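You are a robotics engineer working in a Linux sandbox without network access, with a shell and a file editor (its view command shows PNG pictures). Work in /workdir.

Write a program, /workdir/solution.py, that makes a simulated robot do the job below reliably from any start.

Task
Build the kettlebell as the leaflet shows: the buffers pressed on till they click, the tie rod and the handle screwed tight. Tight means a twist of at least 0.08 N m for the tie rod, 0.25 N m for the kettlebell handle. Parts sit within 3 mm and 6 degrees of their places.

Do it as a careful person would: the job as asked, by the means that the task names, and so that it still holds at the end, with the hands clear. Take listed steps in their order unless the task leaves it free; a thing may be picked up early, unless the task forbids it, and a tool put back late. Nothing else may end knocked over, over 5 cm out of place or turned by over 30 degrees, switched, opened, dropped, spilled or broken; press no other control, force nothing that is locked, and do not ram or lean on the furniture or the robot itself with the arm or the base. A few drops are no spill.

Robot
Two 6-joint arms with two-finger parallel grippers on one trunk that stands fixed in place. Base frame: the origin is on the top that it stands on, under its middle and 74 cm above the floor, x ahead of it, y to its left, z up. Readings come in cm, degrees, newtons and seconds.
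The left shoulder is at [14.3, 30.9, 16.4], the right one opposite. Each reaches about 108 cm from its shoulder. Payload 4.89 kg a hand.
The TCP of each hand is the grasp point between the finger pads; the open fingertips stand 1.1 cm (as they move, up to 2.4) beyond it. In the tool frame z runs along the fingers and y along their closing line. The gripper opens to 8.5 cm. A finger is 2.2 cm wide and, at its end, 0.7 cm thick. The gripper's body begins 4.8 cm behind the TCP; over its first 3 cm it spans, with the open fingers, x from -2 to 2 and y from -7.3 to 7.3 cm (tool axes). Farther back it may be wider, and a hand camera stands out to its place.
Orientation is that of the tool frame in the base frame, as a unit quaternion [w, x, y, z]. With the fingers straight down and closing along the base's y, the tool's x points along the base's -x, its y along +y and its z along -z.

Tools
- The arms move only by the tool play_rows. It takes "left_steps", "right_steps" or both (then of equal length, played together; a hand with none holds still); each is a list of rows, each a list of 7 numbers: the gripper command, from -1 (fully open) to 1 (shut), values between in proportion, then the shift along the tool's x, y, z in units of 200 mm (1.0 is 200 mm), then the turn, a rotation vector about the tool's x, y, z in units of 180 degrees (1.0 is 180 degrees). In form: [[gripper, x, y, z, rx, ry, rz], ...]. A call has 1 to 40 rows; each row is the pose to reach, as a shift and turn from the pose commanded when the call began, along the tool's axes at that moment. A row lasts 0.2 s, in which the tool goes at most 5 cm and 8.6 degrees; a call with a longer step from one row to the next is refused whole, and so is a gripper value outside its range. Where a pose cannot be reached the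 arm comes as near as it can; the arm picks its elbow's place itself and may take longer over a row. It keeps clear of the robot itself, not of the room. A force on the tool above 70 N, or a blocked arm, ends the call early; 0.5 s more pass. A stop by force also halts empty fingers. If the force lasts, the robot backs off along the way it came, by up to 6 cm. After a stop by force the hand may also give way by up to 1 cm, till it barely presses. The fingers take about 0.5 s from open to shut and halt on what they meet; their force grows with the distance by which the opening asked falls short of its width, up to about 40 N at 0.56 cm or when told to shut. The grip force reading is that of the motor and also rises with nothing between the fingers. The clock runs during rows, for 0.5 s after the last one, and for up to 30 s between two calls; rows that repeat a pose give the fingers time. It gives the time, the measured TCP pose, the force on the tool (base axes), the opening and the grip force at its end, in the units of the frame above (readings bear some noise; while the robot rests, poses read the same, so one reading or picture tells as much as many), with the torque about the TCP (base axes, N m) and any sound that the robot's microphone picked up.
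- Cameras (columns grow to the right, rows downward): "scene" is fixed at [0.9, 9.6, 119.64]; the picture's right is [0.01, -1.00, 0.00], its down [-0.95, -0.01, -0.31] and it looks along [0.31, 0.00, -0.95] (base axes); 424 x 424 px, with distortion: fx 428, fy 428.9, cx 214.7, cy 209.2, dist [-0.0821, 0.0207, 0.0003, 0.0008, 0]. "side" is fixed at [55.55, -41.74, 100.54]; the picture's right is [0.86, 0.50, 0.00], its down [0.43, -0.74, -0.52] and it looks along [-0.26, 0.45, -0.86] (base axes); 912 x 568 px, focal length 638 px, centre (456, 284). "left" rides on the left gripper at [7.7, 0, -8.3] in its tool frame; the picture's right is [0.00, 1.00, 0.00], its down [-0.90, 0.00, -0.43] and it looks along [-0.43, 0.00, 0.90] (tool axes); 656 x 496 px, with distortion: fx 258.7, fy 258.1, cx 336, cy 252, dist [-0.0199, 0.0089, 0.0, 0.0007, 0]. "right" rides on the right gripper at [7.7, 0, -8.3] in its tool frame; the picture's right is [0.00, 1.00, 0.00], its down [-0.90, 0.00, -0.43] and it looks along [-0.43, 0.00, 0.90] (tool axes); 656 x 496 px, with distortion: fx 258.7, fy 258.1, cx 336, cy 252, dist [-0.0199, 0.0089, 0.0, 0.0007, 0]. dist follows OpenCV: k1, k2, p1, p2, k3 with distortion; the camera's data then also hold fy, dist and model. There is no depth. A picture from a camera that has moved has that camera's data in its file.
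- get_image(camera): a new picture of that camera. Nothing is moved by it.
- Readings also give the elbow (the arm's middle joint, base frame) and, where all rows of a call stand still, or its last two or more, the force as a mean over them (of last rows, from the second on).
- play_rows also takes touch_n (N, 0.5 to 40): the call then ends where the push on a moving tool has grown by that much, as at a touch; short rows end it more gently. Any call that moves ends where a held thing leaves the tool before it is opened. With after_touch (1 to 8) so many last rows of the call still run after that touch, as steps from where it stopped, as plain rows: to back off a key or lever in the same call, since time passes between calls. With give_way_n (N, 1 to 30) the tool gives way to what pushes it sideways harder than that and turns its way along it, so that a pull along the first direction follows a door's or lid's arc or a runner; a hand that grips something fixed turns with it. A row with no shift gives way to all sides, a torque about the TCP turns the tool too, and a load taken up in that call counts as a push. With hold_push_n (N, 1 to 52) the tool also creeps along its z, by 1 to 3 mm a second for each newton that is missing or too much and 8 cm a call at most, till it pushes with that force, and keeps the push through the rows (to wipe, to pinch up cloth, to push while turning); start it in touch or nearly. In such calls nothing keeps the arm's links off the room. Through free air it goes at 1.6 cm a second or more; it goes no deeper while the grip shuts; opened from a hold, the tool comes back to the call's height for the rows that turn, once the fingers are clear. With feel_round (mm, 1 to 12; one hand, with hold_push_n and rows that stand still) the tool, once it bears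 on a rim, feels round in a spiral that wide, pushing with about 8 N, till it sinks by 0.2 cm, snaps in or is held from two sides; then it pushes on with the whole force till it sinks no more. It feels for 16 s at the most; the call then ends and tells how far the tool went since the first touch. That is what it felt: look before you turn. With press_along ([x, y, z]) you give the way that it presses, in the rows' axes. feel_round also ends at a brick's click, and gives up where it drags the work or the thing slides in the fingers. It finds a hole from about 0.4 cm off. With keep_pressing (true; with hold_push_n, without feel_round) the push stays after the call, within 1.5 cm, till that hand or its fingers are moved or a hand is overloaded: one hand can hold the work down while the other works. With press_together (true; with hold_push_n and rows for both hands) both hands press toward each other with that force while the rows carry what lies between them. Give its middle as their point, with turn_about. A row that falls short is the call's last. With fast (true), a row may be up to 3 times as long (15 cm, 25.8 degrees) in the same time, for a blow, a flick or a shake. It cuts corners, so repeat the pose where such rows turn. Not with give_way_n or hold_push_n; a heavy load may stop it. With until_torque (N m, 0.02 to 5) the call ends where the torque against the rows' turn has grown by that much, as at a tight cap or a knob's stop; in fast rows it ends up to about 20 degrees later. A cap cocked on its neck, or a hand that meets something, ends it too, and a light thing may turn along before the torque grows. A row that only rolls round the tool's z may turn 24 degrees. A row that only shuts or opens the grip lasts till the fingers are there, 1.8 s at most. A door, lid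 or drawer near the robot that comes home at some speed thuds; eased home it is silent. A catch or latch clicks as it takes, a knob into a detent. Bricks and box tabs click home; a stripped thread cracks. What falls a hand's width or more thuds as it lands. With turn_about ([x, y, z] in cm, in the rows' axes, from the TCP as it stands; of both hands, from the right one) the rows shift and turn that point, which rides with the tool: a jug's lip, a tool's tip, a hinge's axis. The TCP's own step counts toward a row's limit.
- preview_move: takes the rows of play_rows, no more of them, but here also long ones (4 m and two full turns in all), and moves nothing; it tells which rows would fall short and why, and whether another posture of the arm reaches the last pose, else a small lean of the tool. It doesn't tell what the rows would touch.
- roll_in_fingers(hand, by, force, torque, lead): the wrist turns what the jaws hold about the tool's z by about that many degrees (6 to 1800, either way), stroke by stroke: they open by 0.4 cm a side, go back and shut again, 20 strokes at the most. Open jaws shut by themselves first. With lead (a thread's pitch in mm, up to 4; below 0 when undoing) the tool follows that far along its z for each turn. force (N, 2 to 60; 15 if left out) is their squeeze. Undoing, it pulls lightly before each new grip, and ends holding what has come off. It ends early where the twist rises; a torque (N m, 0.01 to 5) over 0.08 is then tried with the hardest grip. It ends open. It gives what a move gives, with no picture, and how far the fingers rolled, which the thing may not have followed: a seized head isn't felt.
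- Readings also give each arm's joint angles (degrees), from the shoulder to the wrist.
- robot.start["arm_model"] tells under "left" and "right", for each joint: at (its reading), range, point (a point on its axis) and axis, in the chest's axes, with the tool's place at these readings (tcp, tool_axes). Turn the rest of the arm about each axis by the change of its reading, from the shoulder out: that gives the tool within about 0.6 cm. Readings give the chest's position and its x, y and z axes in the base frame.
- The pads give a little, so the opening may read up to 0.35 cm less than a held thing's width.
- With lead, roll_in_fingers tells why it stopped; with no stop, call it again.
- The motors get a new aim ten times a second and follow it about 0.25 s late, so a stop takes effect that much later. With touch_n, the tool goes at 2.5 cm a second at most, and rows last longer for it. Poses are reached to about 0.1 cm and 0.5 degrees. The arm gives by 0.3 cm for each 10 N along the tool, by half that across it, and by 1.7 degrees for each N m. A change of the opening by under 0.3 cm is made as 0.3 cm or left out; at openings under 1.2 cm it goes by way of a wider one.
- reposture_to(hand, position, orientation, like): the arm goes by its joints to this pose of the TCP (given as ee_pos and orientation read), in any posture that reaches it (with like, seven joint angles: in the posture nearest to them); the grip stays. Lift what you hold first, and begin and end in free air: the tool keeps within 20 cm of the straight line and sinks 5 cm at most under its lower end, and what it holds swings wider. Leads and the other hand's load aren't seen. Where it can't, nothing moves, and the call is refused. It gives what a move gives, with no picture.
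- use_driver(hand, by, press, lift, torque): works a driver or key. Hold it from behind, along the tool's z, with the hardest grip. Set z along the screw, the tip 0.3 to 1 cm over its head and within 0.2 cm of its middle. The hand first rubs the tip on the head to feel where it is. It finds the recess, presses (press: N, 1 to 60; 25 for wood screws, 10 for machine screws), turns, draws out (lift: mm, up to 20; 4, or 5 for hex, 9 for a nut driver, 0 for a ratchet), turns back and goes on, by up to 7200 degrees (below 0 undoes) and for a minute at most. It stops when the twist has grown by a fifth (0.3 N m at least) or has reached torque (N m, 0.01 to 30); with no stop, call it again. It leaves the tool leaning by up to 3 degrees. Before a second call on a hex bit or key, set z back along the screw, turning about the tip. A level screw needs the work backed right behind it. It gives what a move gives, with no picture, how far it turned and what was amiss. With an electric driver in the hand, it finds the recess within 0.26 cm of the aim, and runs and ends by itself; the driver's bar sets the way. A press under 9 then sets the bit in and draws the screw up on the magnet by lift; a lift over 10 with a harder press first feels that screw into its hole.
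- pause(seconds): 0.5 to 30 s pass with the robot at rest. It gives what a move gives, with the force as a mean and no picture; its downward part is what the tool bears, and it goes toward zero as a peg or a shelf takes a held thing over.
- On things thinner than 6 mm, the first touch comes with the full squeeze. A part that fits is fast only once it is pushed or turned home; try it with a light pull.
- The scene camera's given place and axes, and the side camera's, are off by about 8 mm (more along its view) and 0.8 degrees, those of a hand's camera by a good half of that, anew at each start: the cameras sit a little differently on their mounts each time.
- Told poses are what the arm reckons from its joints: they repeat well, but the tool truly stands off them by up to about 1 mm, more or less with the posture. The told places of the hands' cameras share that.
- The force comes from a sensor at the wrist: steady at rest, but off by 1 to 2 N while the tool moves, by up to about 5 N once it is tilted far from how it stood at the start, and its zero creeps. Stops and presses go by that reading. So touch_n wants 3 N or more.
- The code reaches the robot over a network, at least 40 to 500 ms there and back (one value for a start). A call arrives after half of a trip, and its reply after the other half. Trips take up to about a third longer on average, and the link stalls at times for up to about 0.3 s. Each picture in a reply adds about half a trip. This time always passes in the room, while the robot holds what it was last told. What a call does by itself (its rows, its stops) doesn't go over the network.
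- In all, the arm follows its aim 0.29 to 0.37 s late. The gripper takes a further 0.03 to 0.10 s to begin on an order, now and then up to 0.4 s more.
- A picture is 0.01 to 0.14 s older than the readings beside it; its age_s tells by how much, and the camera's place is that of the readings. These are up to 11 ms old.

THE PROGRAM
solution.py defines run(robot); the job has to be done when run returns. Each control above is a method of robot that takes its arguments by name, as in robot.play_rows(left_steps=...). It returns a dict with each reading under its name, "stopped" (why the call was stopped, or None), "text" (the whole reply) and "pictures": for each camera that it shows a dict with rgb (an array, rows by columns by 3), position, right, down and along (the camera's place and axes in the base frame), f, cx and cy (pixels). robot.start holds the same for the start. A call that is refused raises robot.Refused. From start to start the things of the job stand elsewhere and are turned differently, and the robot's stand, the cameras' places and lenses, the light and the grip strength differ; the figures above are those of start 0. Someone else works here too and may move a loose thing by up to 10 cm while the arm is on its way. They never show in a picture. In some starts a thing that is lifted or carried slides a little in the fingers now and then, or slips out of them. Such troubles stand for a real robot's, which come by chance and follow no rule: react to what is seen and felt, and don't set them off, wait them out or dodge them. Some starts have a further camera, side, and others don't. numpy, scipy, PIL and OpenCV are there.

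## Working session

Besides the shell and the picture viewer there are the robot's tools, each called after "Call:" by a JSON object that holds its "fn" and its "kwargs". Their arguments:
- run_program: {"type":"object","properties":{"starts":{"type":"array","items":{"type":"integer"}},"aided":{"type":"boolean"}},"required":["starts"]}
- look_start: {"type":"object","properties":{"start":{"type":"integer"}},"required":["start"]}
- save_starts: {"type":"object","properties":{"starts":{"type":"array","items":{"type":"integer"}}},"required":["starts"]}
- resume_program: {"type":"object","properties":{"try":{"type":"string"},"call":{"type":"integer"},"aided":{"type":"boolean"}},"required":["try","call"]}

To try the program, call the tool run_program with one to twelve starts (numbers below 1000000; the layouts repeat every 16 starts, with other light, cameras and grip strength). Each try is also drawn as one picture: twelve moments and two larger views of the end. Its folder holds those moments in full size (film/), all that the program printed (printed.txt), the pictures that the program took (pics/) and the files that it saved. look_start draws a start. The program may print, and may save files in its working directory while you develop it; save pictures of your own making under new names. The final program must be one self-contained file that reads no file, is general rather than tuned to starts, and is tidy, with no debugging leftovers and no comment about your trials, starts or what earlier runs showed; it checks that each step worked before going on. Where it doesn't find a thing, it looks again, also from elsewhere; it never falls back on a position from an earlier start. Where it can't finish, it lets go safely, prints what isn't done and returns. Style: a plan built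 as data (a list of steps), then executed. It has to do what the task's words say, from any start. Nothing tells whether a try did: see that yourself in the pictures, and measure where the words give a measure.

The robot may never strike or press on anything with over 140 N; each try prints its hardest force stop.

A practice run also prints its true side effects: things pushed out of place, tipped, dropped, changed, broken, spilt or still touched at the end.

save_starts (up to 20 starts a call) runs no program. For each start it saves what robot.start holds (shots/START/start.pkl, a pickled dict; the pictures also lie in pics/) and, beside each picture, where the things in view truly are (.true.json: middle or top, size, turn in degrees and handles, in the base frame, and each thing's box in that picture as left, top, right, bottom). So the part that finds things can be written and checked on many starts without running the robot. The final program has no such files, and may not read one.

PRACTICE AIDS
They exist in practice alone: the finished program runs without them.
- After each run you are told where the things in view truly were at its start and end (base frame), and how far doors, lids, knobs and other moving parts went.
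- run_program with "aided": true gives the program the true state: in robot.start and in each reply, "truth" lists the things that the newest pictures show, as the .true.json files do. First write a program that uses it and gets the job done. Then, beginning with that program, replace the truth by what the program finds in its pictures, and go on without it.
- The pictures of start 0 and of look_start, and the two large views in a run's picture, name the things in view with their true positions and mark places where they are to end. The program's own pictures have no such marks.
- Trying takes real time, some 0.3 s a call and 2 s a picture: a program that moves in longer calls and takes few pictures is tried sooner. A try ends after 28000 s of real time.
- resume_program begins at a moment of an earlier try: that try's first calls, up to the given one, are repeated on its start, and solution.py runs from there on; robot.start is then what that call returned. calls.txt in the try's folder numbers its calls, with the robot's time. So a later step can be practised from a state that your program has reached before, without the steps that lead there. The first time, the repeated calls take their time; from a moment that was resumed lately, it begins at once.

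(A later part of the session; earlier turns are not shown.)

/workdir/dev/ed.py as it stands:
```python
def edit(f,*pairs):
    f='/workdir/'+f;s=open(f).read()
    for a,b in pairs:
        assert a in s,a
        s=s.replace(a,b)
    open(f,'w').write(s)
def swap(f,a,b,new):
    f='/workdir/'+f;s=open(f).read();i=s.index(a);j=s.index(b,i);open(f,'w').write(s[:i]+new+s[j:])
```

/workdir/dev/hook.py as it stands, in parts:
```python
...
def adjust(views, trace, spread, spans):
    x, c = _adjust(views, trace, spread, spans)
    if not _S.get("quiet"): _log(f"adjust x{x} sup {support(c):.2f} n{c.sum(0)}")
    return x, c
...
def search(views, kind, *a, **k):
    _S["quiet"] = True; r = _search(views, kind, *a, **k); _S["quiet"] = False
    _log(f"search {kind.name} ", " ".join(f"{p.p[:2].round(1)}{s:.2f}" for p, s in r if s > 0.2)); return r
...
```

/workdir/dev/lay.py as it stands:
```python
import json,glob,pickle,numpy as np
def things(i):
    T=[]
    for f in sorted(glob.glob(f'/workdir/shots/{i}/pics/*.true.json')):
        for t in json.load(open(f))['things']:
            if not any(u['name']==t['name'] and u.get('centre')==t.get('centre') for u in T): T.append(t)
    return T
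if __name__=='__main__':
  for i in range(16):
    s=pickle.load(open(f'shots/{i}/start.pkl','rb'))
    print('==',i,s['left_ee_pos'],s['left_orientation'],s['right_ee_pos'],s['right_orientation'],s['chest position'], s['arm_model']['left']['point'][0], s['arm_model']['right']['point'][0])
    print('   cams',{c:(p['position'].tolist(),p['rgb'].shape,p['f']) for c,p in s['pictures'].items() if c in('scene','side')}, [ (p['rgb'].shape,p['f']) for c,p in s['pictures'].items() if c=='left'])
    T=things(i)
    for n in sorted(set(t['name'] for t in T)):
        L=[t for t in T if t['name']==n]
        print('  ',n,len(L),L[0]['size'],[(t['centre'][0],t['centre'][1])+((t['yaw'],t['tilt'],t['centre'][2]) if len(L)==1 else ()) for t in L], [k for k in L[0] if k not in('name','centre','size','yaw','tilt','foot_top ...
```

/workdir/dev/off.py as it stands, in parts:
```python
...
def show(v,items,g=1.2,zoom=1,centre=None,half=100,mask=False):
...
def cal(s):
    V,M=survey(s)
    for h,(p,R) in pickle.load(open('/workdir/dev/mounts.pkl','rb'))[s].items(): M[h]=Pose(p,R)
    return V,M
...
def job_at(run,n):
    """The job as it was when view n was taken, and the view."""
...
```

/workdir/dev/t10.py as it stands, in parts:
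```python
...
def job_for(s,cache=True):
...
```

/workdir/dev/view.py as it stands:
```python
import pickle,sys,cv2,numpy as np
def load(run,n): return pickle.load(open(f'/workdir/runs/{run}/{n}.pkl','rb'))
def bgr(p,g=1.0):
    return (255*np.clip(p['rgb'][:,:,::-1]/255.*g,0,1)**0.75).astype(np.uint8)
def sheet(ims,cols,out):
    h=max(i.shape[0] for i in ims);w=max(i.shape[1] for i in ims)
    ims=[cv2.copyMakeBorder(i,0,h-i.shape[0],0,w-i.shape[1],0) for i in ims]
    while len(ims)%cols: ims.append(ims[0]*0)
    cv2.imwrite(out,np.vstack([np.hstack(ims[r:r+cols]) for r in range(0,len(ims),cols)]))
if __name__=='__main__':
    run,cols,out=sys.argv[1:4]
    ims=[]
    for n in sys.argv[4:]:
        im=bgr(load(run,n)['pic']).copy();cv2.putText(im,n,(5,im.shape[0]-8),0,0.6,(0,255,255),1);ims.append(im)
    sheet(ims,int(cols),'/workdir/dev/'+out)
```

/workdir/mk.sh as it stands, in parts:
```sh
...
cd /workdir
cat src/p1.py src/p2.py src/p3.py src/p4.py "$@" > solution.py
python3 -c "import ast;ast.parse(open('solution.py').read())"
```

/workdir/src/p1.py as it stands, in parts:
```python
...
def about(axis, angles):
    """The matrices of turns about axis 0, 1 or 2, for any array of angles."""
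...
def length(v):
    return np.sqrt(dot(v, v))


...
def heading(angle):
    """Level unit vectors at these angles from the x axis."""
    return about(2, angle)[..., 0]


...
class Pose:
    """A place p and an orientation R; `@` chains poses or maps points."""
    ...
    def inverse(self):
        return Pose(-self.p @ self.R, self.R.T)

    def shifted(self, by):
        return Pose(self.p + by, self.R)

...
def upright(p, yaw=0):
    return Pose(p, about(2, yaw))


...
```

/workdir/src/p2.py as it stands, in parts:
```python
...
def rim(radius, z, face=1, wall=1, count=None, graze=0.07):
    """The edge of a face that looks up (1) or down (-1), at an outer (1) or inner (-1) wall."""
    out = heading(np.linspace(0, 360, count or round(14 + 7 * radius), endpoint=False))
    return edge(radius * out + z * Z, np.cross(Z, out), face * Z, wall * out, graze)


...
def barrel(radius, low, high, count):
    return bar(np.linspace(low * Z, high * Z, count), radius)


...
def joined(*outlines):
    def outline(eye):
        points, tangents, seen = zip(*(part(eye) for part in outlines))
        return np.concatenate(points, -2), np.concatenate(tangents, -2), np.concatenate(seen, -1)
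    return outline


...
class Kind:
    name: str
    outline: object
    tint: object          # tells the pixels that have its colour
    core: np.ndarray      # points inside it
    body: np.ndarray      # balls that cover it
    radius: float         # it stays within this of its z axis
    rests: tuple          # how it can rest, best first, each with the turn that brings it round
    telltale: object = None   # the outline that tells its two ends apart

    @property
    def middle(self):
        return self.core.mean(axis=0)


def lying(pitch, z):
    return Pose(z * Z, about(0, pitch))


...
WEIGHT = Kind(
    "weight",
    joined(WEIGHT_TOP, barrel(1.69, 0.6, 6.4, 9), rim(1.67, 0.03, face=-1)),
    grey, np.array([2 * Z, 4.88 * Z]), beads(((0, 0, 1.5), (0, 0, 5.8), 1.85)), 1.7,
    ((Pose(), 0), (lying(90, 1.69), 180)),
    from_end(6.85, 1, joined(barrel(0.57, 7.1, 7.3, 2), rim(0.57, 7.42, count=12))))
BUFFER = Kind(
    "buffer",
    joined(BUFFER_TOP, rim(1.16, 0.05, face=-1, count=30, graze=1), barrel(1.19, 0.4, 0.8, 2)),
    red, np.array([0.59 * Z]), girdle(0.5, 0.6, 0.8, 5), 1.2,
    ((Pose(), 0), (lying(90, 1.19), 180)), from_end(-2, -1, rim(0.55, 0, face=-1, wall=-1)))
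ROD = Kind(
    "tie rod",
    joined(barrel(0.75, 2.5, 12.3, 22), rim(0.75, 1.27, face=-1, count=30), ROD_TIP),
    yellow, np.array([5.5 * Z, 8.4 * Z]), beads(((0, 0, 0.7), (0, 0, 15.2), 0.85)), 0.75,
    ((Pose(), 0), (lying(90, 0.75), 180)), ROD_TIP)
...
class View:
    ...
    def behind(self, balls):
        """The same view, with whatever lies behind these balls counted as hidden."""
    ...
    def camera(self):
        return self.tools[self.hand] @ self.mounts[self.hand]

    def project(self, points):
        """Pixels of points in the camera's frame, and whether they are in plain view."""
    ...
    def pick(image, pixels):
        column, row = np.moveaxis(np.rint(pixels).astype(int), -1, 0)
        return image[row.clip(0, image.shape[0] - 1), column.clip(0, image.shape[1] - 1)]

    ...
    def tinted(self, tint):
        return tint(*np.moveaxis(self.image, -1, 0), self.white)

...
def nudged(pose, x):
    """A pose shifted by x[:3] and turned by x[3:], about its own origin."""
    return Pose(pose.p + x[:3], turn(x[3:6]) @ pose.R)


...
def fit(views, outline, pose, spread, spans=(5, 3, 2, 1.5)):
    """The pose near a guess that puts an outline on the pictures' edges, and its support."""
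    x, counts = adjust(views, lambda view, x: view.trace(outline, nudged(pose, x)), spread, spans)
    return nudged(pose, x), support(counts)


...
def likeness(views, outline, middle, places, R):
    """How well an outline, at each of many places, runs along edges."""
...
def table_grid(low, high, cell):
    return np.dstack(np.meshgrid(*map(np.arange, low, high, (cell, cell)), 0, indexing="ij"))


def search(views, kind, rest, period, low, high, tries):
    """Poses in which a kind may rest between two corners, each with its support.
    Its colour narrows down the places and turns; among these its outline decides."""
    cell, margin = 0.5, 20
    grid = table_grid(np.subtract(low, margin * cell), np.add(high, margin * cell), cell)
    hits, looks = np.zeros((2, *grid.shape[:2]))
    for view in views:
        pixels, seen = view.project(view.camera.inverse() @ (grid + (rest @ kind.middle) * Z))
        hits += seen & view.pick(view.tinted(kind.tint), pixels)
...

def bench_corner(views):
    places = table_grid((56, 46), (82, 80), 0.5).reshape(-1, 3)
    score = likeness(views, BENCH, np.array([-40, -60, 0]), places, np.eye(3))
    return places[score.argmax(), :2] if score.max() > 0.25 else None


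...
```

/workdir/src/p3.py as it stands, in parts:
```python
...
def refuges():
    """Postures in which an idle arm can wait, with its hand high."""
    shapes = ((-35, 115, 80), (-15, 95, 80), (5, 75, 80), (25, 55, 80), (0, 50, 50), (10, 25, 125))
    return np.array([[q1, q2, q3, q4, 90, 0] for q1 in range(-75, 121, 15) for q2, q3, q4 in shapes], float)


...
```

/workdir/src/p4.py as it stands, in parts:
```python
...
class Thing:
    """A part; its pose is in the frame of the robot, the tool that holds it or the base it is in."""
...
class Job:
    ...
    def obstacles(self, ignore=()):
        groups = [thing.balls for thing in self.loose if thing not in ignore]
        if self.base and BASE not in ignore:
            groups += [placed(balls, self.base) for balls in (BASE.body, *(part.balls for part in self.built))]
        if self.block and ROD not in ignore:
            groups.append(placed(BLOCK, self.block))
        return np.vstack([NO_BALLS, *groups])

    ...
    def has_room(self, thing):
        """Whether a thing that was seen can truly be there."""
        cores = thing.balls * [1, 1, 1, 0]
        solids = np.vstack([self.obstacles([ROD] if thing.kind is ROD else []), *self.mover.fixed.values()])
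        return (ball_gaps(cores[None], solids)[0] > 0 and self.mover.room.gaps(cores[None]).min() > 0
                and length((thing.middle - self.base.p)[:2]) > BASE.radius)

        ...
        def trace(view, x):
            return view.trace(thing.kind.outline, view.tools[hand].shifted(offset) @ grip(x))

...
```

```bash
cd /workdir/dev && sed -i 's/range(-75, 121, 15)/range(-75, 91, 15)/' ../src/p3.py && grep -n "LOOK\|> refind\|^ *= .*weight\|search weight\|! \|> put_down\|> pick\|> look_round\|> survey" ../runs/019_start3/log.txt | awk -F: '$1>330 && $1<900' | cut -c1-170 | sed -n 1,130p
```

```text
334:    =  weight<[0.05 0.01 7.71] yaw 180.0 lean 179.7> (0.0s)
344:  > pick [weight<[ 9.4  -6.34  0.  ] yaw 0.0 lean 0.0>, weight<[25.21 46.67  0.  ] yaw 0.0 lean 0.0>]
348:    > refind left weight<[ 9.4  -6.34  0.  ] yaw 0.0 lean 0.0>
349:      #166 LOOK v49 left
351:      =  weight<[ 9.44 -6.27  0.  ] yaw 0.0 lean 0.0> (0.0s)
354:    > refind left weight<[ 9.44 -6.27  0.  ] yaw 0.0 lean 0.0>
355:      #169 LOOK v50 left
357:      =  weight<[ 9.41 -6.19  0.  ] yaw 0.0 lean 0.0> (0.0s)
362:  #173 LOOK v51 left
363:  > refind_base v51
370:    =  weight<[0.07 0.02 7.7 ] yaw 105.0 lean 179.8> (0.0s)
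375:  #176 LOOK v52 left
379:    =  weight<[0.06 0.02 7.7 ] yaw 105.0 lean 179.7> (0.0s)
389:  > pick [weight<[25.21 46.67  0.  ] yaw 0.0 lean 0.0>]
392:    > refind left weight<[25.21 46.67  0.  ] yaw 0.0 lean 0.0>
393:      #184 LOOK v53 left
395:      =  weight<[25.23 46.68  0.  ] yaw 0.0 lean 0.0> (0.0s)
398:    > refind left weight<[25.23 46.68  0.  ] yaw 0.0 lean 0.0>
399:      #187 LOOK v54 left
401:      =  weight<[25.15 46.85  0.  ] yaw 0.0 lean 0.0> (0.0s)
405:  > put_down left
411:  > pick [weight<[26. 40.  0.] yaw 0.2 lean 0.0>]
417:    > refind right weight<[26. 40.  0.] yaw 0.2 lean 0.0>
418:      #200 LOOK v55 right
420:      =  weight<[26.17 39.74  0.  ] yaw 0.2 lean 0.0> (0.0s)
423:    > refind right weight<[26.17 39.74  0.  ] yaw 0.2 lean 0.0>
424:      #203 LOOK v56 right
426:      =  weight<[26.09 39.76  0.  ] yaw 0.2 lean 0.0> (0.0s)
431:  ! Setback stopped in row 13 (right hand): the held thing left the tool; the commanded pose is now the measured one
434:  > look_round [42.56  2.23 23.72]
437:      #209 LOOK v57 right
439:      #211 LOOK v58 right
442:      #214 LOOK v59 left
445:      search weight [45.2 10.4]0.40 [49.   8.1]0.21
446:      search weight [43.9 10.7]0.58 [44.  18.2]0.26 [46.4 18.9]0.26 [44.  15.6]0.27 [44.5 -2.6]0.25
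451:  > pick [weight<[43.93 10.69  1.69] yaw 106.9 lean 90.0>]
455:    > refind left weight<[43.93 10.69  1.69] yaw 106.9 lean 90.0>
456:      #218 LOOK v60 left
460:      =  weight<[44.21 10.87  1.69] yaw 106.0 lean 90.0> (0.0s)
463:    > refind left weight<[44.21 10.87  1.69] yaw 106.0 lean 90.0>
464:      #221 LOOK v61 left
468:      =  weight<[44.16 10.82  1.69] yaw 108.8 lean 90.0> (0.0s)
472:  > put_down left
479:  > pick [weight<[38.02 14.28  1.69] yaw 120.0 lean 90.0>]
484:    > refind left weight<[38.02 14.28  1.69] yaw 120.0 lean 90.0>
485:      #234 LOOK v62 left
489:      =  weight<[37.8  14.33  1.69] yaw 117.1 lean 90.0> (0.0s)
492:    > refind left weight<[37.8  14.33  1.69] yaw 117.1 lean 90.0>
493:      #237 LOOK v63 left
497:      =  weight<[37.71 14.3   1.69] yaw 116.6 lean 90.0> (0.1s)
501:  > put_down left
503:    ! Setback stopped in row 5 (left hand): the held thing left the tool; the commanded pose is now the measured one
504:  ! Setback stopped in row 5 (left hand): the held thing left the tool; the commanded pose is now the measured one
507:  > look_round [46.91 18.94 20.93]
510:      #243 LOOK v64 left
513:      #246 LOOK v65 right
515:      #248 LOOK v66 right
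518:      search weight [53.8 12.9]0.27 [46.  18.4]0.31 [60.4  5. ]0.28 [59.5 11.5]0.20 [48.3 21.6]0.31
519:      search weight [44.7 22.3]0.28 [43.1 25.4]0.31 [53.5  7.3]0.32 [45.7 26.7]0.31 [53.   6.7]0.37
520:      =  missing [weight] (2.0s)
521:    > survey 
524:      #251 LOOK v67 right
526:      #253 LOOK v68 right
528:      #255 LOOK v69 right
530:      #257 LOOK v70 right
532:      #259 LOOK v71 right
534:      #261 LOOK v72 right
537:      #264 LOOK v73 right
543:      #269 LOOK v74 left
546:      #272 LOOK v75 left
549:      #275 LOOK v76 left
551:      #277 LOOK v77 left
570:        search weight [-1.1 -3.4]0.41 [0.  3.1]0.33 [45.2 19. ]0.25 [11.6 44.7]0.21
571:        =  missing [weight] (4.8s)
573:        search weight [44.2 18. ]0.63 [ 29.8 -46.4]0.35 [1.7 4. ]0.31 [ 8.  40.5]0.32 [  6.6 -40.1]0.32
581:  > pick [weight<[50.3  21.12  1.69] yaw 116.8 lean 90.0>]
584:    > refind left weight<[50.3  21.12  1.69] yaw 116.8 lean 90.0>
585:      #280 LOOK v78 left
589:      ! Setback the weight lies the other way round
590:    ! Setback the weight lies the other way round
591:  ! Setback the weight lies the other way round
594:  > pick [weight<[44.43 18.19  1.69] yaw 116.2 lean 90.0>]
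597:    > refind left weight<[44.43 18.19  1.69] yaw 116.2 lean 90.0>
598:      #283 LOOK v79 left
602:      =  weight<[44.17 18.08  1.69] yaw 116.5 lean 90.0> (0.0s)
605:    > refind left weight<[44.17 18.08  1.69] yaw 116.5 lean 90.0>
606:      #286 LOOK v80 left
610:      =  weight<[44.18 18.11  1.69] yaw 116.2 lean 90.0> (0.0s)
614:  > put_down left
620:  > pick [weight<[38.02 11.28  1.69] yaw 120.0 lean 90.0>]
623:    > refind left weight<[38.02 11.28  1.69] yaw 120.0 lean 90.0>
624:      #296 LOOK v81 left
628:      =  weight<[37.97 11.32  1.69] yaw 117.2 lean 90.0> (0.0s)
631:    > refind left weight<[37.97 11.32  1.69] yaw 117.2 lean 90.0>
632:      #299 LOOK v82 left
634:      ! Setback the weight is not where it was
635:    ! Setback the weight is not where it was
636:  ! Setback the weight is not where it was
639:  > look_round [41.03 12.89  1.69]
643:      #303 LOOK v83 right
646:      #306 LOOK v84 left
649:      #309 LOOK v85 right
652:      search weight [42.5 13.8]0.27 [39.7 12. ]0.27 [40.7 10. ]0.31 [33.4  0.2]0.24
653:      search weight [53.6 21.5]0.24 [37.9 13.4]0.35 [38.5 18.7]0.32 [36.2 17.3]0.35 [54.8 14.1]0.40
654:      =  missing [weight] (2.2s)
655:    > survey 
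659:      #313 LOOK v86 right
661:      #315 LOOK v87 right
663:      #317 LOOK v88 right
665:      #319 LOOK v89 right
667:      #321 LOOK v90 right
670:      #324 LOOK v91 right
673:      #327 LOOK v92 right
679:      #331 LOOK v93 left
682:      #334 LOOK v94 left
684:      #336 LOOK v95 left
703:        search weight [-1.5 -3.3]0.49 [0.  3.3]0.35 [ 35.1 -44.6]0.29
704:        =  missing [weight] (4.9s)
706:        search weight [38.4 10.5]0.64 [ 29.3 -45.9]0.25 [ 35.3 -51.5]0.27 [ 8.  40.5]0.31 [1.5 3.7]0.36
714:  > pick [weight<[38.4  10.52  1.69] yaw 120.4 lean 90.0>]
717:    > refind right weight<[38.4  10.52  1.69] yaw 120.4 lean 90.0>
718:      #339 LOOK v96 right
722:      =  weight<[38.37 10.48  1.69] yaw 120.4 lean 90.0> (0.0s)
725:    > refind right weight<[38.37 10.48  1.69] yaw 120.4 lean 90.0>
726:      #342 LOOK v97 right
730:      =  weight<[38.33 10.48  1.69] yaw 120.5 lean 90.0> (0.0s)
734:  > put_down right
741:  > pick [weight<[35.02 17.28  1.69] yaw 120.0 lean 90.0>]
745:    > refind left weight<[35.02 17.28  1.69] yaw 120.0 lean 90.0>
746:      #354 LOOK v98 left
```

```bash
cd /workdir/dev && cat > u6.py <<'E'
from off import *
ims=[]
for n,(x,y,yaw) in [(n,(44.16,10.82,107)) for n in (57,58,59,60,61)]+[(n,(44.18,18.11,116.2)) for n in (64,65,66,78,79,80)]+[(n,(38.35,10.48,120.4)) for n in (81,82,83,84,85,96,97)]:
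    job,v=job_at('019_start3',n);p=upright((x,y,0),yaw)@lying(90,1.69);d=length(v.camera.p-p@(3.5*Z))
    half=int(6.5*258/d);ims.append(cv2.resize(show(v,[(WEIGHT.outline,p)] if len(sys.argv)>1 else [],centre=p@(3.5*Z),half=half,zoom=130/half,g=1.0),(260,260)))
sheet(ims,6,'a.png')
E
python3 u6.py
```

```text
(no output)
```

View /workdir/dev/a.png

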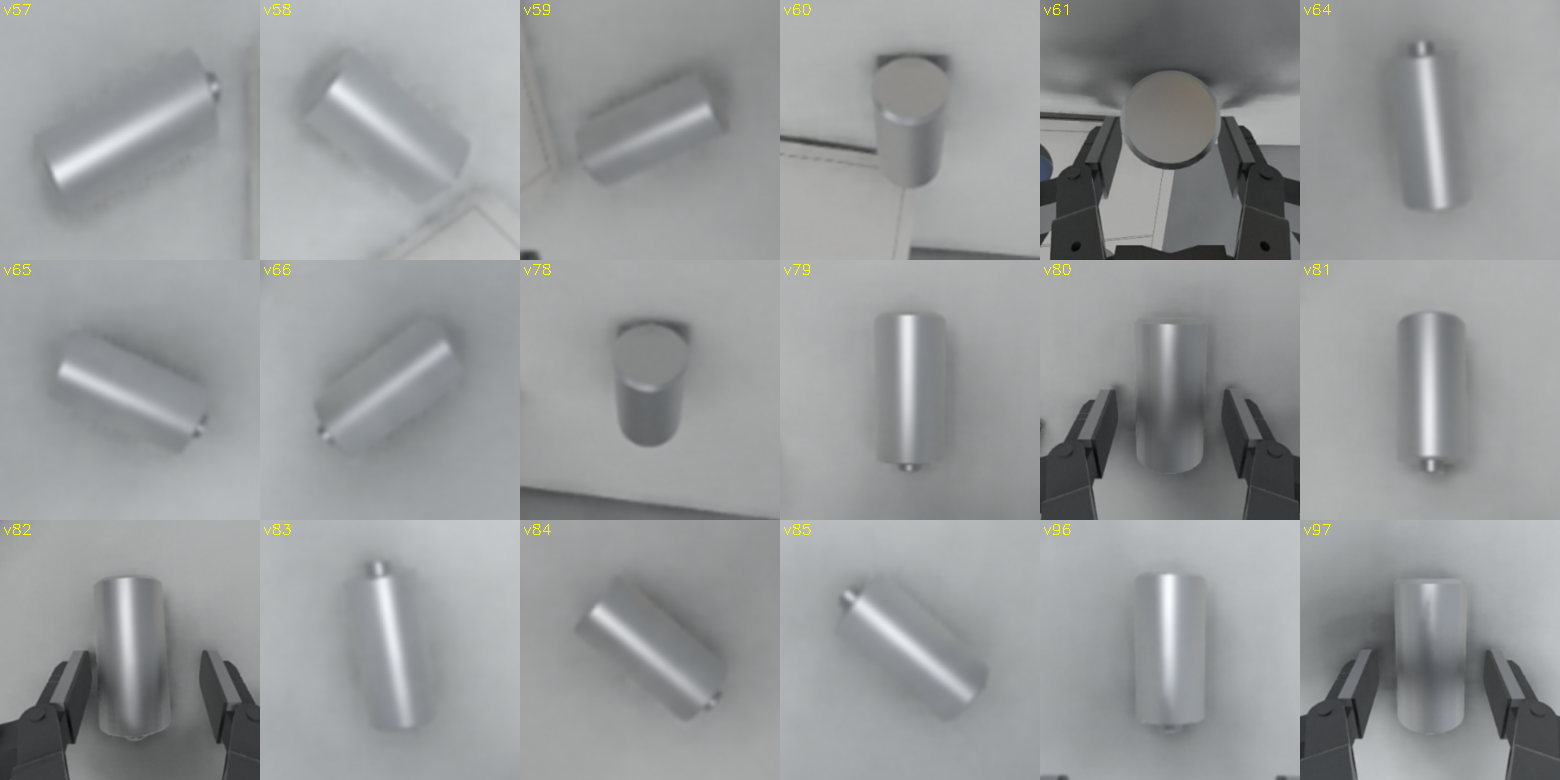

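```bash
cd /workdir/dev && for r in 018_start9 019_start0 019_start1 019_start3; do echo $r; grep -A22 "> look_round" ../runs/$r/log.txt | grep "look_round\|LOOK\|search weight" | cut -c1-120 | sed 's/#[0-9]* LOOK//' | tr '\n' ' ' | sed 's/> look_round/\n>/g;s/  */ /g'; echo; grep "= .*weight<.*lean 90" ../runs/$r/log.txt | cut -c1-70; done
```

```text
018_start9

019_start0
 
> [32.06 39.87 18.97] v53 right v54 right v55 right search weight [32.3 35.1]0.34 search weight [32.6 37.3]0.51 [27.3 30. ]0.21 [35.1 32.5]0.26 
> [ 36.26 -18.32 5. ] v96 right v97 right v98 right v99 right 
      =  weight<[33.   37.4   1.69] yaw 23.5 lean 90.0> (0.0s)
      =  weight<[33.01 37.36  1.69] yaw 22.7 lean 90.0> (0.0s)
019_start1
 
> [41.43 32.25 22.57] v47 left v48 left v49 left search weight [41.9 38. ]0.32 [53.6 25.6]0.35 [45.8 38.1]0.38 [52.5 18.3]0.24 search weight [41.2 38.3]0.51 [53.1 18.9]0.38 [40.7 45.1]0.39 [43.7 38.4]0.39 [55.2 34.7]0.24 v50 left 
> [ 5.42 -17.81 0.59] v72 left v73 left v74 left v75 left 
> [28.23 34.71 0.59] v80 left v81 left v82 left 
> [28.24 34.71 0.59] v84 left v85 left v86 left 
> [28.24 34.73 0.59] v88 left v89 left v90 left 
> [28.21 34.73 0.59] v92 left v93 left v94 left 
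> [28.22 34.73 0.59] v96 left v97 left v98 left 
      =  weight<[41.15 38.02  1.69] yaw 113.2 lean 90.0> (0.0s)
      =  weight<[41.22 38.02  1.69] yaw 112.1 lean 90.0> (0.0s)
019_start3
 
> [25.57 31.2 16.43] v38 right v39 right v40 right search weight [25.5 30.7]0.48 [12. 43.7]0.24 [25. 44.9]0.30 [11.7 36.2]0.28 search weight [ 9.1 39.3]0.40 [24.6 33.7]0.31 [16.2 28.4]0.21 [22.7 45.9]0.24 v41 right 
> [42.56 2.23 23.72] v57 right v58 right v59 left search weight [45.2 10.4]0.40 [49. 8.1]0.21 search weight [43.9 10.7]0.58 [44. 18.2]0.26 [46.4 18.9]0.26 [44. 15.6]0.27 [44.5 -2.6]0.25 v60 left 
> [46.91 18.94 20.93] v64 left v65 right v66 right search weight [53.8 12.9]0.27 [46. 18.4]0.31 [60.4 5. ]0.28 [59.5 11.5]0.20 [48.3 21.6]0.31 search weight [44.7 22.3]0.28 [43.1 25.4]0.31 [53.5 7.3]0.32 [45.7 26.7]0.31 [53. 6.7]0.37 v67 right v68 right v69 right 
> [41.03 12.89 1.69] v83 right v84 left v85 right search weight [42.5 13.8]0.27 [39.7 12. ]0.27 [40.7 10. ]0.31 [33.4 0.2]0.24 search weight [53.6 21.5]0.24 [37.9 13.4]0.35 [38.5 18.7]0.32 [36.2 17.3]0.35 [54.8 14.1]0.40 v86 right v87 right 
> [ 17.72 -27.81 0.59] v114 left v115 left v116 right 
      =  weight<[44.21 10.87  1.69] yaw 106.0 lean 90.0> (0.0s)
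      =  weight<[44.16 10.82  1.69] yaw 108.8 lean 90.0> (0.0s)
      =  weight<[37.8  14.33  1.69] yaw 117.1 lean 90.0> (0.0s)
      =  weight<[37.71 14.3   1.69] yaw 116.6 lean 90.0> (0.1s)
      =  weight<[44.17 18.08  1.69] yaw 116.5 lean 90.0> (0.0s)
      =  weight<[44.18 18.11  1.69] yaw 116.2 lean 90.0> (0.0s)
      =  weight<[37.97 11.32  1.69] yaw 117.2 lean 90.0> (0.0s)
      =  weight<[38.37 10.48  1.69] yaw 120.4 lean 90.0> (0.0s)
      =  weight<[38.33 10.48  1.69] yaw 120.5 lean 90.0> (0.0s)
      =  weight<[35.09 17.4   1.69] yaw 120.3 lean 90.0> (0.0s)
      =  weight<[35.05 17.37  1.69] yaw 119.9 lean 90.0> (0.0s)
```

```bash
cd /workdir/dev && cat > u7.py <<'E'
from off import *
SHEEN=joined(*(barrel(r,0.9,6.0,6) for r in (0.3,0.75,1.2)))
cases=[('019_start0',(53,54,55),(32.06,39.87),(33,37.4,23)),('019_start1',(47,48,49),(41.4,32.2),(41.2,38,113)),('019_start3',(57,58,59),(42.5,2.2),(44.16,10.82,107)),
('019_start3',(64,65,66),(46.9,18.9),(44.18,18.11,116.2)),('019_start3',(83,84,85),(41,12.9),(38.35,10.48,120.4)),('019_start3',(38,39,40),(25.6,31.2),None),('019_start3',(114,115,116),(17.7,-27.8),None),('019_start0',(96,97,98),(36,-18),None)]
for run,ns,pt,true in cases:
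    J=[job_at(run,n) for n in ns];job=J[0][0];V=[v.behind(job.obstacles([ROD])) for _,v in J];pt=np.array(pt);t=time.time()
    K=replace(WEIGHT,outline=joined(WEIGHT.outline,SHEEN))
    line=f'{run} {ns[0]} '
    if true:
        p=upright((*true[:2],0),true[2])@lying(90,1.69);q,s=fit(V,WEIGHT.outline,p,(.3,.3,0,0,0,3));line+=f'true {s:.2f}/{likeness(V,SHEEN,WEIGHT.middle,q.p[None],q.R)[0]:.2f} | '
    import off
    f0=off.fit;off.fit=lambda v,o,*a:f0(v,WEIGHT.outline,*a)
    for q,s in search(V,K,*WEIGHT.rests[1],pt-14,pt+14,5):
        line+=f' {(q@WEIGHT.middle)[:2].round(1)}{"*" if true and length(q@WEIGHT.middle-p@WEIGHT.middle)<.7 else ""}{s:.2f}/{likeness(V,SHEEN,WEIGHT.middle,q.p[None],q.R)[0]:.2f}'
    off.fit=f0
    print(line,'%.0fs'%(time.time()-t))
E
python3 u7.py; cat > u8.py <<'E'
from t10 import *
from collections import defaultdict
T_,F_=defaultdict(list),defaultdict(list)
for s in range(16):
    V,M=cal(s);S=[v for n,v in V.items() if n!='r2' and int(n[1:])<(8 if n[0]=='r' else 6)];job=job_for(s);known=job.loose;job.loose=[]
    for kind in MANNERS:
        clear=[v.behind(job.obstacles([ROD])) for v in S]
        for p,sure in search(clear,kind,*kind.rests[0],*TABLE,2*MANNERS[kind].count+3):
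            ok=any(t.kind is kind and length(t.middle-p@kind.middle)<.7 for t in known)
            if ok: T_[kind.name].append(round(sure,2))
            elif job.has_room(Thing(kind,p)): F_[kind.name].append(round(sure,2))
        job.loose+=[t for t in known if t.kind is kind]
for k in T_: print(k,'true',sorted(T_[k])[:8],np.median(T_[k]),'false',sorted(F_[k])[-5:])
E
python3 u8.py | sed 's/np.float64//g'
```

```text
019_start0 53 true 0.66/0.63 |  [34.1 34.2]*0.51/0.62 [46.  26.6]0.27/0.31 [27.6 33.2]0.13/-0.06 [30.  41.3]0.19/-0.01 [32.4 39.4]0.13/0.16 3s
019_start1 47 true 0.58/0.52 |  [44.5 39.2]*0.62/0.53 [53.  22.5]0.36/0.24 [55.4 26.1]0.39/0.41 [39.9 43.7]0.28/-0.00 [45.3 43.6]0.40/-0.06 3s
019_start3 57 true 0.58/0.54 |  [47.7 10.5]0.38/0.55 [40.7  0.7]0.26/0.35 [44.9 -2.4]0.20/0.39 [ 53.5 -10.2]0.31/0.14 [53.1  9.2]0.25/0.29 2s
019_start3 64 true 0.61/0.58 |  [46.8 20.8]0.34/0.55 [56.4 13.4]0.39/0.38 [54.3  9.8]0.35/0.13 [61.   6.3]0.21/0.15 [59.9 14. ]0.23/0.46 3s
019_start3 83 true 0.65/0.00 |  [41.8 11.9]*0.43/0.38 [34.5  0.7]0.27/0.28 [38.4  0.5]0.36/0.38 [42.9 -1.4]0.33/0.44 [52.9 10.4]0.25/0.29 3s
019_start3 38  [14.5 44.8]0.19/0.35 [15.6 39.8]0.13/0.34 [24.2 27. ]0.21/0.20 [23.8 30. ]0.28/0.04 [13.8 36.1]0.09/0.33 3s
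019_start3 114  [ 13.6 -39.6]0.25/0.45 [ 29.8 -40.8]0.17/0.47 [ 28.  -18.4]0.21/0.28 [ 20.1 -22. ]0.26/0.11 [ 30.8 -21. ]0.15/0.27 2s
019_start0 96  [29.2 -6.1]0.31/0.23 [49.7 -8.4]0.45/0.18 [ 21.9 -26.1]0.23/0.28 [35.4 -9. ]0.35/0.25 [24.8 -7.8]0.25/0.30 2s
shell true [(0.69), (0.71), (0.74), (0.75), (0.75), (0.77), (0.78), (0.78)] 0.8 false [(0.15), (0.19), (0.2), (0.22)]
carrier true [(0.67), (0.68), (0.7), (0.74), (0.76), (0.77), (0.77), (0.77)] 0.775 false [(0.36), (0.36), (0.36), (0.37), (0.38)]
handle true [(0.55), (0.57), (0.59), (0.6), (0.64), (0.65), (0.66), (0.68)] 0.7050000000000001 false []
tie rod true [(0.47), (0.49), (0.5), (0.55), (0.56), (0.56), (0.56), (0.56)] 0.5700000000000001 false []
buffer true [(0.62), (0.69), (0.69), (0.69), (0.71), (0.74), (0.74), (0.74)] 0.835 false []
weight true [(0.45), (0.46), (0.49), (0.5), (0.51), (0.51), (0.52), (0.53)] 0.64 false [(0.37), (0.38), (0.41), (0.41), (0.44)]
```

```bash
cd /workdir/dev && cp -r ../src ../dev/src_v1 && python3 - <<'E'
from ed import *
edit('src/p2.py',
("""    telltale: object = None   # the outline that tells its two ends apart
""","""    telltale: object = None   # the outline that tells its two ends apart
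    sheen: object = None      # lines across which its brightness changes, which show best when it lies
"""),
("""rim(0.57, 7.42, count=12))))
BUFFER""","""rim(0.57, 7.42, count=12))),
    joined(*(barrel(radius, 0.9, 6, 6) for radius in (0.3, 0.75, 1.2))))
BUFFER"""))
swap('src/p2.py','def search(','def bench_corner','''def centred(kind, places, R):
    """The origins of a kind that is turned by R and has its middle at these places."""
    return places - R @ kind.middle


def settle(views, kind, guess, turns, reach=1.0):
    """The best pose near a guess at the same height, and how sure that is."""
    places = guess @ kind.middle + table_grid((-reach, -reach), (reach + 0.1, reach + 0.1), 0.2).reshape(-1, 3)
    trials = []
    for yaw in range(-9, 10, 3) if turns else (0,):
        R = about(2, yaw) @ guess.R
        score = likeness(views, kind.outline, kind.middle, centred(kind, places, R), R)
        trials.append((score.max(), Pose(centred(kind, places[score.argmax()], R), R)))
    pose, sure = fit(views, kind.outline, max(trials, key=lambda trial: trial[0])[1],
                     (0.3, 0.3, 0, 0, 0, 3 * turns), (3, 2, 1.5))
    if kind.sheen and pose.lean > 45:
        sure = (sure + likeness(views, kind.sheen, kind.middle, pose.p[None], pose.R)[0]) / 2 - 0.05
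    return pose, sure


def search(views, kind, rest, period, low, high, tries):
    """Poses in which a kind may rest between two corners, each with how sure it is.
    Its colour narrows down the places and turns; among these its outline decides."""
    cell, margin = 0.5, 20
    grid = table_grid(np.subtract(low, margin * cell), np.add(high, margin * cell), cell)
    grid = grid + (rest @ kind.middle) * Z
    hits, looks = np.zeros((2, *grid.shape[:2]))
    for view in views:
        pixels, seen = view.project(view.camera.inverse() @ grid)
        hits += seen & view.pick(view.tinted(kind.tint), pixels)
        looks += seen
    hull = hits / (looks + 0.1)
    if kind.tint is dark:
        hull += 0.25 - ndimage.uniform_filter(hull, 61).clip(0.25)
    outline = joined(kind.outline, kind.sheen) if kind.sheen and rest.lean > 45 else kind.outline
    places = grid[margin:-margin, margin:-margin]
    best, turns = np.zeros((2, *places.shape[:2]))
    for yaw in np.arange(0, max(period, 1), 7.5 if kind.radius > 2 or kind is ROD else 15):
        R = about(2, yaw) @ rest.R
        cells = np.rint((kind.core - kind.middle) @ R[:2].T / cell).astype(int) + margin
        gate = np.mean([hull[i:i + len(best), j:j + best.shape[1]] for i, j in cells], axis=0) > 0.7
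        score = np.zeros(best.shape)
        score[gate] = likeness(views, outline, kind.middle, centred(kind, places[gate], R), R)
        turns[score > best], best = yaw, np.maximum(best, score)
    peaks = np.argwhere((best > 0.08) & (best == ndimage.maximum_filter(best, 7)))
    found = []
    for peak in sorted(map(tuple, peaks), key=lambda peak: -best[peak])[:tries]:
        R = about(2, turns[peak]) @ rest.R
        found.append(settle(views, kind, Pose(centred(kind, places[peak], R), R), period > 0))
    return found


''')
E
cat > u7.py <<'E'
from off import *
cases=[('019_start0',(53,54,55),(32.06,39.87),(33,37.4,23)),('019_start1',(47,48,49),(41.4,32.2),(41.2,38,113)),('019_start3',(57,58,59),(42.5,2.2),(44.16,10.82,107)),
('019_start3',(64,65,66),(46.9,18.9),(44.18,18.11,116.2)),('019_start3',(83,84,85),(41,12.9),(38.35,10.48,120.4)),('019_start3',(38,39,40),(25.6,31.2),None),('019_start3',(114,115,116),(17.7,-27.8),None),('019_start0',(96,97,98),(36,-18),None)]
for run,ns,pt,true in cases:
    J=[job_at(run,n) for n in ns];job=J[0][0];pt=np.array(pt);job.loose=[t for t in job.loose if abs(t.middle[:2]-pt).max()>13 or t.kind is not WEIGHT]
    V=[v.behind(job.obstacles([ROD])) for _,v in J];t=time.time()
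    for rest in WEIGHT.rests:
      line=f'{run} {ns[0]} '
      if true: p=upright((*true[:2],0),true[2])@lying(90,1.69)
      for q,s in search(V,WEIGHT,*rest,pt-14,pt+14,5):
        if job.has_room(Thing(WEIGHT,q)): line+=f' {(q@WEIGHT.middle)[:2].round(1)}{"*" if true and length(q@WEIGHT.middle-p@WEIGHT.middle)<.4 else ""}{s:.2f}'
      print(line,'%.0fs'%(time.time()-t))
E
python3 u7.py & time python3 u8.py | sed 's/np.float64//g'; wait
```

```text
019_start0 53  [32.3 35.1]0.35 0s
019_start0 53  [34.1 34.2]*0.60 [44.7 27.5]0.04 [28.2 32.2]0.01 [28.8 40.5]0.05 [32.1 39.9]0.04 3s
019_start1 47  [41.9 37.9]0.33 [45.7 38.1]0.38 [52.3 17.2]0.31 0s
019_start1 47  [44.5 39.2]*0.53 [39.6 43.5]0.11 [44.8 43.3]0.10 4s
019_start3 57  [45.1 10.4]0.35 [49.   8.1]0.20 0s
019_start3 57  [47.2 11.7]*0.50 [44. -2.]0.18 2s
019_start3 64  [45.8 18.9]0.37 [48.6 21.2]0.25 0s
019_start3 64  [46.8 20.8]0.43 4s
019_start3 83  [42.5 13.8]0.27 [40.6 10. ]0.28 0s
019_start3 83  [40.6 12.6]0.37 3s
019_start3 38  [25.5 30.7]0.52 0s
019_start3 38  [15.1 45.8]0.10 [16.1 40.3]0.11 [24.2 26.9]0.13 [24.6 30.3]0.07 [14.8 35.8]0.07 4s
019_start3 114  [ 25.2 -15.8]0.17 [ 30.  -23.2]0.18 0s
019_start3 114  [ 29.3 -40.2]0.21 [ 20.5 -21.8]0.15 3s
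019_start0 96  [ 49.8 -10.2]0.19 [34.3 -4.3]0.22 [ 32.4 -25.2]0.06 [26.4 -5.5]0.20 0s
019_start0 96  [50.4 -7.4]0.26 [ 22.3 -26.2]0.15 [24.2 -6.6]0.13 2s
shell true [(0.69), (0.71), (0.74), (0.75), (0.75), (0.77), (0.78), (0.78)] 0.8 false [(0.17), (0.19), (0.19), (0.2)]
carrier true [(0.67), (0.69), (0.7), (0.73), (0.76), (0.77), (0.77), (0.77)] 0.775 false [(0.35), (0.36), (0.37), (0.37), (0.38)]
handle true [(0.55), (0.57), (0.59), (0.6), (0.64), (0.65), (0.66), (0.68)] 0.7050000000000001 false []
tie rod true [(0.48), (0.5), (0.51), (0.55), (0.55), (0.56), (0.56), (0.56)] 0.5700000000000001 false []
buffer true [(0.62), (0.68), (0.69), (0.7), (0.71), (0.74), (0.74), (0.74)] 0.84 false []
weight true [(0.46), (0.46), (0.5), (0.5), (0.5), (0.51), (0.52), (0.53)] 0.63 false [(0.38), (0.38), (0.41), (0.45), (0.48)]
real	3m0.357s
user	3m21.388s
sys	0m0.905s
```

```bash
cd /workdir/dev && python3 - <<'E'
from ed import *
swap('src/p2.py','def centred(','def search(','''def settle(views, kind, guess, turns, thorough):
    """The best pose near a guess, and how sure that is; if thorough, from many starts round it."""
    starts = [0 * Z, *(0.7 * heading(np.arange(0, 360, 60))), *(1.3 * heading(np.arange(30, 390, 30)))]
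    best = guess, 0
    for start in starts if thorough else starts[:1]:
        pose, sure = fit(views, kind.outline, guess.shifted(start), (1, 1, 0, 0, 0, 8 * turns))
        if kind.sheen and pose.lean > 45:
            sure *= min(1, 2.2 * likeness(views, kind.sheen, kind.middle, pose.p[None], pose.R)[0])
        best = max(best, (pose, sure), key=lambda found: found[1])
        if sure > 0.65 or best[1] < 0.12:
            break
    return best


''')
edit('src/p2.py',("""        score[gate] = likeness(views, outline, kind.middle, centred(kind, places[gate], R), R)
""","""        score[gate] = likeness(views, outline, kind.middle, places[gate] - R @ kind.middle, R)
"""),("""        found.append(settle(views, kind, Pose(centred(kind, places[peak], R), R), period > 0))
""","""        found.append(settle(views, kind, Pose(places[peak] - R @ kind.middle, R), period > 0, shiny))
"""),("""    outline = joined(kind.outline, kind.sheen) if kind.sheen and rest.lean > 45 else kind.outline
""","""    shiny = kind.sheen and rest.lean > 45
    outline = joined(kind.outline, kind.sheen) if shiny else kind.outline
"""))
E
python3 u7.py
```

```text
019_start0 53  [32.3 35.1]0.34 0s
019_start0 53  [34.1 34.2]*0.66 [46.4 26.6]0.26 [27.6 32.9]0.00 [29.6 41.4]0.00 [32.4 39.4]0.04 3s
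019_start1 47  [41.9 37.9]0.35 [45.8 38.1]0.39 0s
019_start1 47  [44.5 39.2]*0.62 [55.1 26.9]0.40 [39.9 43.7]0.00 [45.4 43.7]0.00 4s
019_start3 57  [45.2 10.4]0.41 [49.   8.1]0.22 0s
019_start3 57  [47.2 11.7]*0.59 [41.3  0.6]0.24 [45.5 -3.6]0.20 4s
019_start3 64  [46.  18.4]0.31 [48.3 21.5]0.34 0s
019_start3 64  [47.3 19.5]*0.61 4s
019_start3 83  [42.4 13.8]0.25 [40.3 10.5]0.38 0s
019_start3 83  [41.5 12.3]*0.45 [43.9 -2.2]0.36 [51.6 10.3]0.23 5s
019_start3 38  [25.5 30.7]0.48 [11.7 36.2]0.26 0s
019_start3 38  [14.5 44.8]0.15 [15.6 39.8]0.10 [24.2 27. ]0.09 [23.8 30. ]0.03 [13.8 36.1]0.06 4s
019_start3 114  [ 25.3 -15.9]0.18 [ 30.3 -23.2]0.21 0s
019_start3 114  [ 13.6 -39.6]0.25 [ 29.6 -41.9]0.31 [ 27.6 -17.4]0.25 [ 20.1 -22. ]0.06 [ 30.8 -21. ]0.09 4s
019_start0 96  [ 50.1 -10.1]0.21 [30.9 -5.9]0.32 [34.2 -5.4]0.28 [26.4 -5.4]0.19 0s
019_start0 96  [29.2 -7.5]0.24 [48.6 -8.3]0.33 [ 20.9 -26. ]0.26 [25.1 -8.7]0.17 4s
```

```bash
cd /workdir/dev && cat > u9.py <<'E'
from off import *
cases=[('019_start0',(53,54,55,56,57),(33,37.4,23)),('019_start1',(47,48,49,50,51,52),(41.2,38,113)),('019_start3',(57,58,59,60),(44.16,10.82,107)),
('019_start3',(64,65,66,78,79,80),(44.18,18.11,116.2)),('019_start3',(81,82,83,84,85,96,97),(38.35,10.48,120.4)),('019_start3',(98,99),(35.07,17.4,120))]
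def clear_of(radius,z,inner):
    def outline(eye):
        points,tangents,seen=inner(eye)
        crossing=points+(eye-points)*(z-points[...,2:])/(eye[...,2:]-points[...,2:])
        return points,tangents,seen&((eye[...,2]>z)|(length(crossing[...,:2])>radius+0.1))
    return outline
PIN=clear_of(1.69,6.85,joined(barrel(0.57,7.0,7.3,3),rim(0.57,7.42,count=16,graze=1)))
ims=[]
for run,ns,true in cases:
    p=upright((*true[:2],0),true[2])@lying(90,1.69)
    for n in ns:
        job,v=job_at(run,n);q,s=fit([v],WEIGHT.outline,p,(.15,.15,0,0,0,1.5),(3,2,1.5));line=f'{run} {n} s{s:.2f}'
        for c in (q,q@Pose(2*WEIGHT.middle,about(0,180))):
            _,k=adjust([v],lambda view,x:view.trace(WEIGHT.telltale,nudged(c,x)),(0.05,0.05,0,0,0,0),(2,1.5))
            _,k2=adjust([v],lambda view,x:view.trace(PIN,nudged(c,x)),(0.05,0.05,0,0,0,0),(2,1.5))
            px,nn,seen=v.trace(PIN,c);e=length(v.pick(v.grain,px))[seen];line+=f' | {k[0]} {k2[0]} e{e.mean() if len(e) else 0:.2f} l{likeness([v],PIN,Z,c.p[None],c.R)[0]*(len(e)+20)/max(len(e),1):.2f}'
        print(line)
        d=length(v.camera.p-p@(3.5*Z));half=int(6.5*258/d);ims.append(cv2.resize(show(v,[(PIN,q)],centre=p@(3.5*Z),half=half,zoom=130/half,g=1.0),(200,200)))
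sheet(ims,8,'a.png')
E
python3 u9.py
```

```text
019_start0 53 s0.54 | [0 0] [3 1] e0.58 l0.49 | [15  8] [14  7] e0.78 l0.17
019_start0 54 s0.71 | [0 0] [11 11] e0.29 l0.05 | [0 0] [13  1] e0.68 l-0.00
019_start0 55 s0.64 | [16 14] [14  9] e0.44 l0.12 | [0 0] [8 4] e0.51 l0.22
019_start0 56 s0.58 | [16 14] [15 12] e0.40 l0.32 | [0 0] [0 0] e0.00 l0.00
019_start0 57 s0.58 | [0 0] [11  8] e0.72 l0.68 | [0 0] [0 0] e0.00 l0.00
019_start1 47 s0.51 | [0 0] [9 9] e0.39 l0.16 | [16 10] [15  8] e0.75 l0.15
019_start1 48 s0.54 | [0 0] [7 6] e0.44 l0.37 | [16  8] [15  6] e0.65 l0.15
019_start1 49 s0.63 | [0 0] [7 7] e0.62 l0.53 | [16  2] [14  2] e0.76 l0.05
019_start1 50 s0.00 | [0 0] [0 0] e0.00 l0.00 | [0 0] [0 0] e0.00 l0.00
019_start1 51 s0.00 | [0 0] [0 0] e0.00 l0.00 | [0 0] [0 0] e0.00 l0.00
019_start1 52 s0.48 | [0 0] [0 0] e0.00 l0.00 | [16  7] [14  5] e0.50 l0.00
019_start3 57 s0.36 | [0 0] [10  4] e0.37 l0.08 | [15  7] [14  6] e0.80 l0.18
019_start3 58 s0.63 | [0 0] [5 5] e0.28 l0.09 | [16  2] [14  3] e0.67 l0.33
019_start3 59 s0.69 | [0 0] [7 7] e0.37 l0.12 | [16  3] [14  4] e0.67 l0.03
019_start3 60 s0.79 | [0 0] [0 0] e0.00 l0.00 | [16  0] [15  0] e0.08 l0.04
019_start3 64 s0.57 | [15 13] [14 12] e0.36 l0.20 | [0 0] [10  5] e0.53 l0.17
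019_start3 65 s0.66 | [0 0] [10  9] e0.39 l0.07 | [0 0] [14  2] e0.55 l0.13
019_start3 66 s0.63 | [0 0] [10  9] e0.39 l0.12 | [10  6] [14  7] e0.65 l0.21
019_start3 78 s0.75 | [0 0] [0 0] e0.00 l0.00 | [16  0] [15  0] e0.08 l0.06
019_start3 79 s0.73 | [0 0] [9 8] e0.33 l0.25 | [0 0] [11  6] e0.77 l0.18
019_start3 80 s0.45 | [0 0] [0 0] e0.00 l0.00 | [9 3] [13  3] e0.49 l-0.04
019_start3 81 s0.55 | [15 12] [14 11] e0.56 l0.15 | [0 0] [5 3] e0.56 l0.51
019_start3 82 s0.62 | [0 0] [6 6] e0.64 l0.58 | [0 0] [10  5] e0.63 l0.20
019_start3 83 s0.57 | [16 13] [15 11] e0.48 l0.21 | [0 0] [9 6] e0.55 l0.34
019_start3 84 s0.70 | [0 0] [10 10] e0.38 l0.11 | [10  2] [14  4] e0.71 l0.14
019_start3 85 s0.73 | [10  8] [14 12] e0.45 l0.10 | [0 0] [10  1] e0.56 l0.18
019_start3 96 s0.67 | [0 0] [9 8] e0.43 l0.24 | [0 0] [11  5] e0.64 l0.36
019_start3 97 s0.54 | [0 0] [0 0] e0.00 l0.00 | [9 1] [13  3] e0.63 l0.01
019_start3 98 s0.68 | [16 15] [15 13] e0.39 l0.20 | [0 0] [0 0] e0.00 l0.00
019_start3 99 s0.51 | [0 0] [13  8] e0.46 l0.11 | [0 0] [0 0] e0.00 l0.00
```

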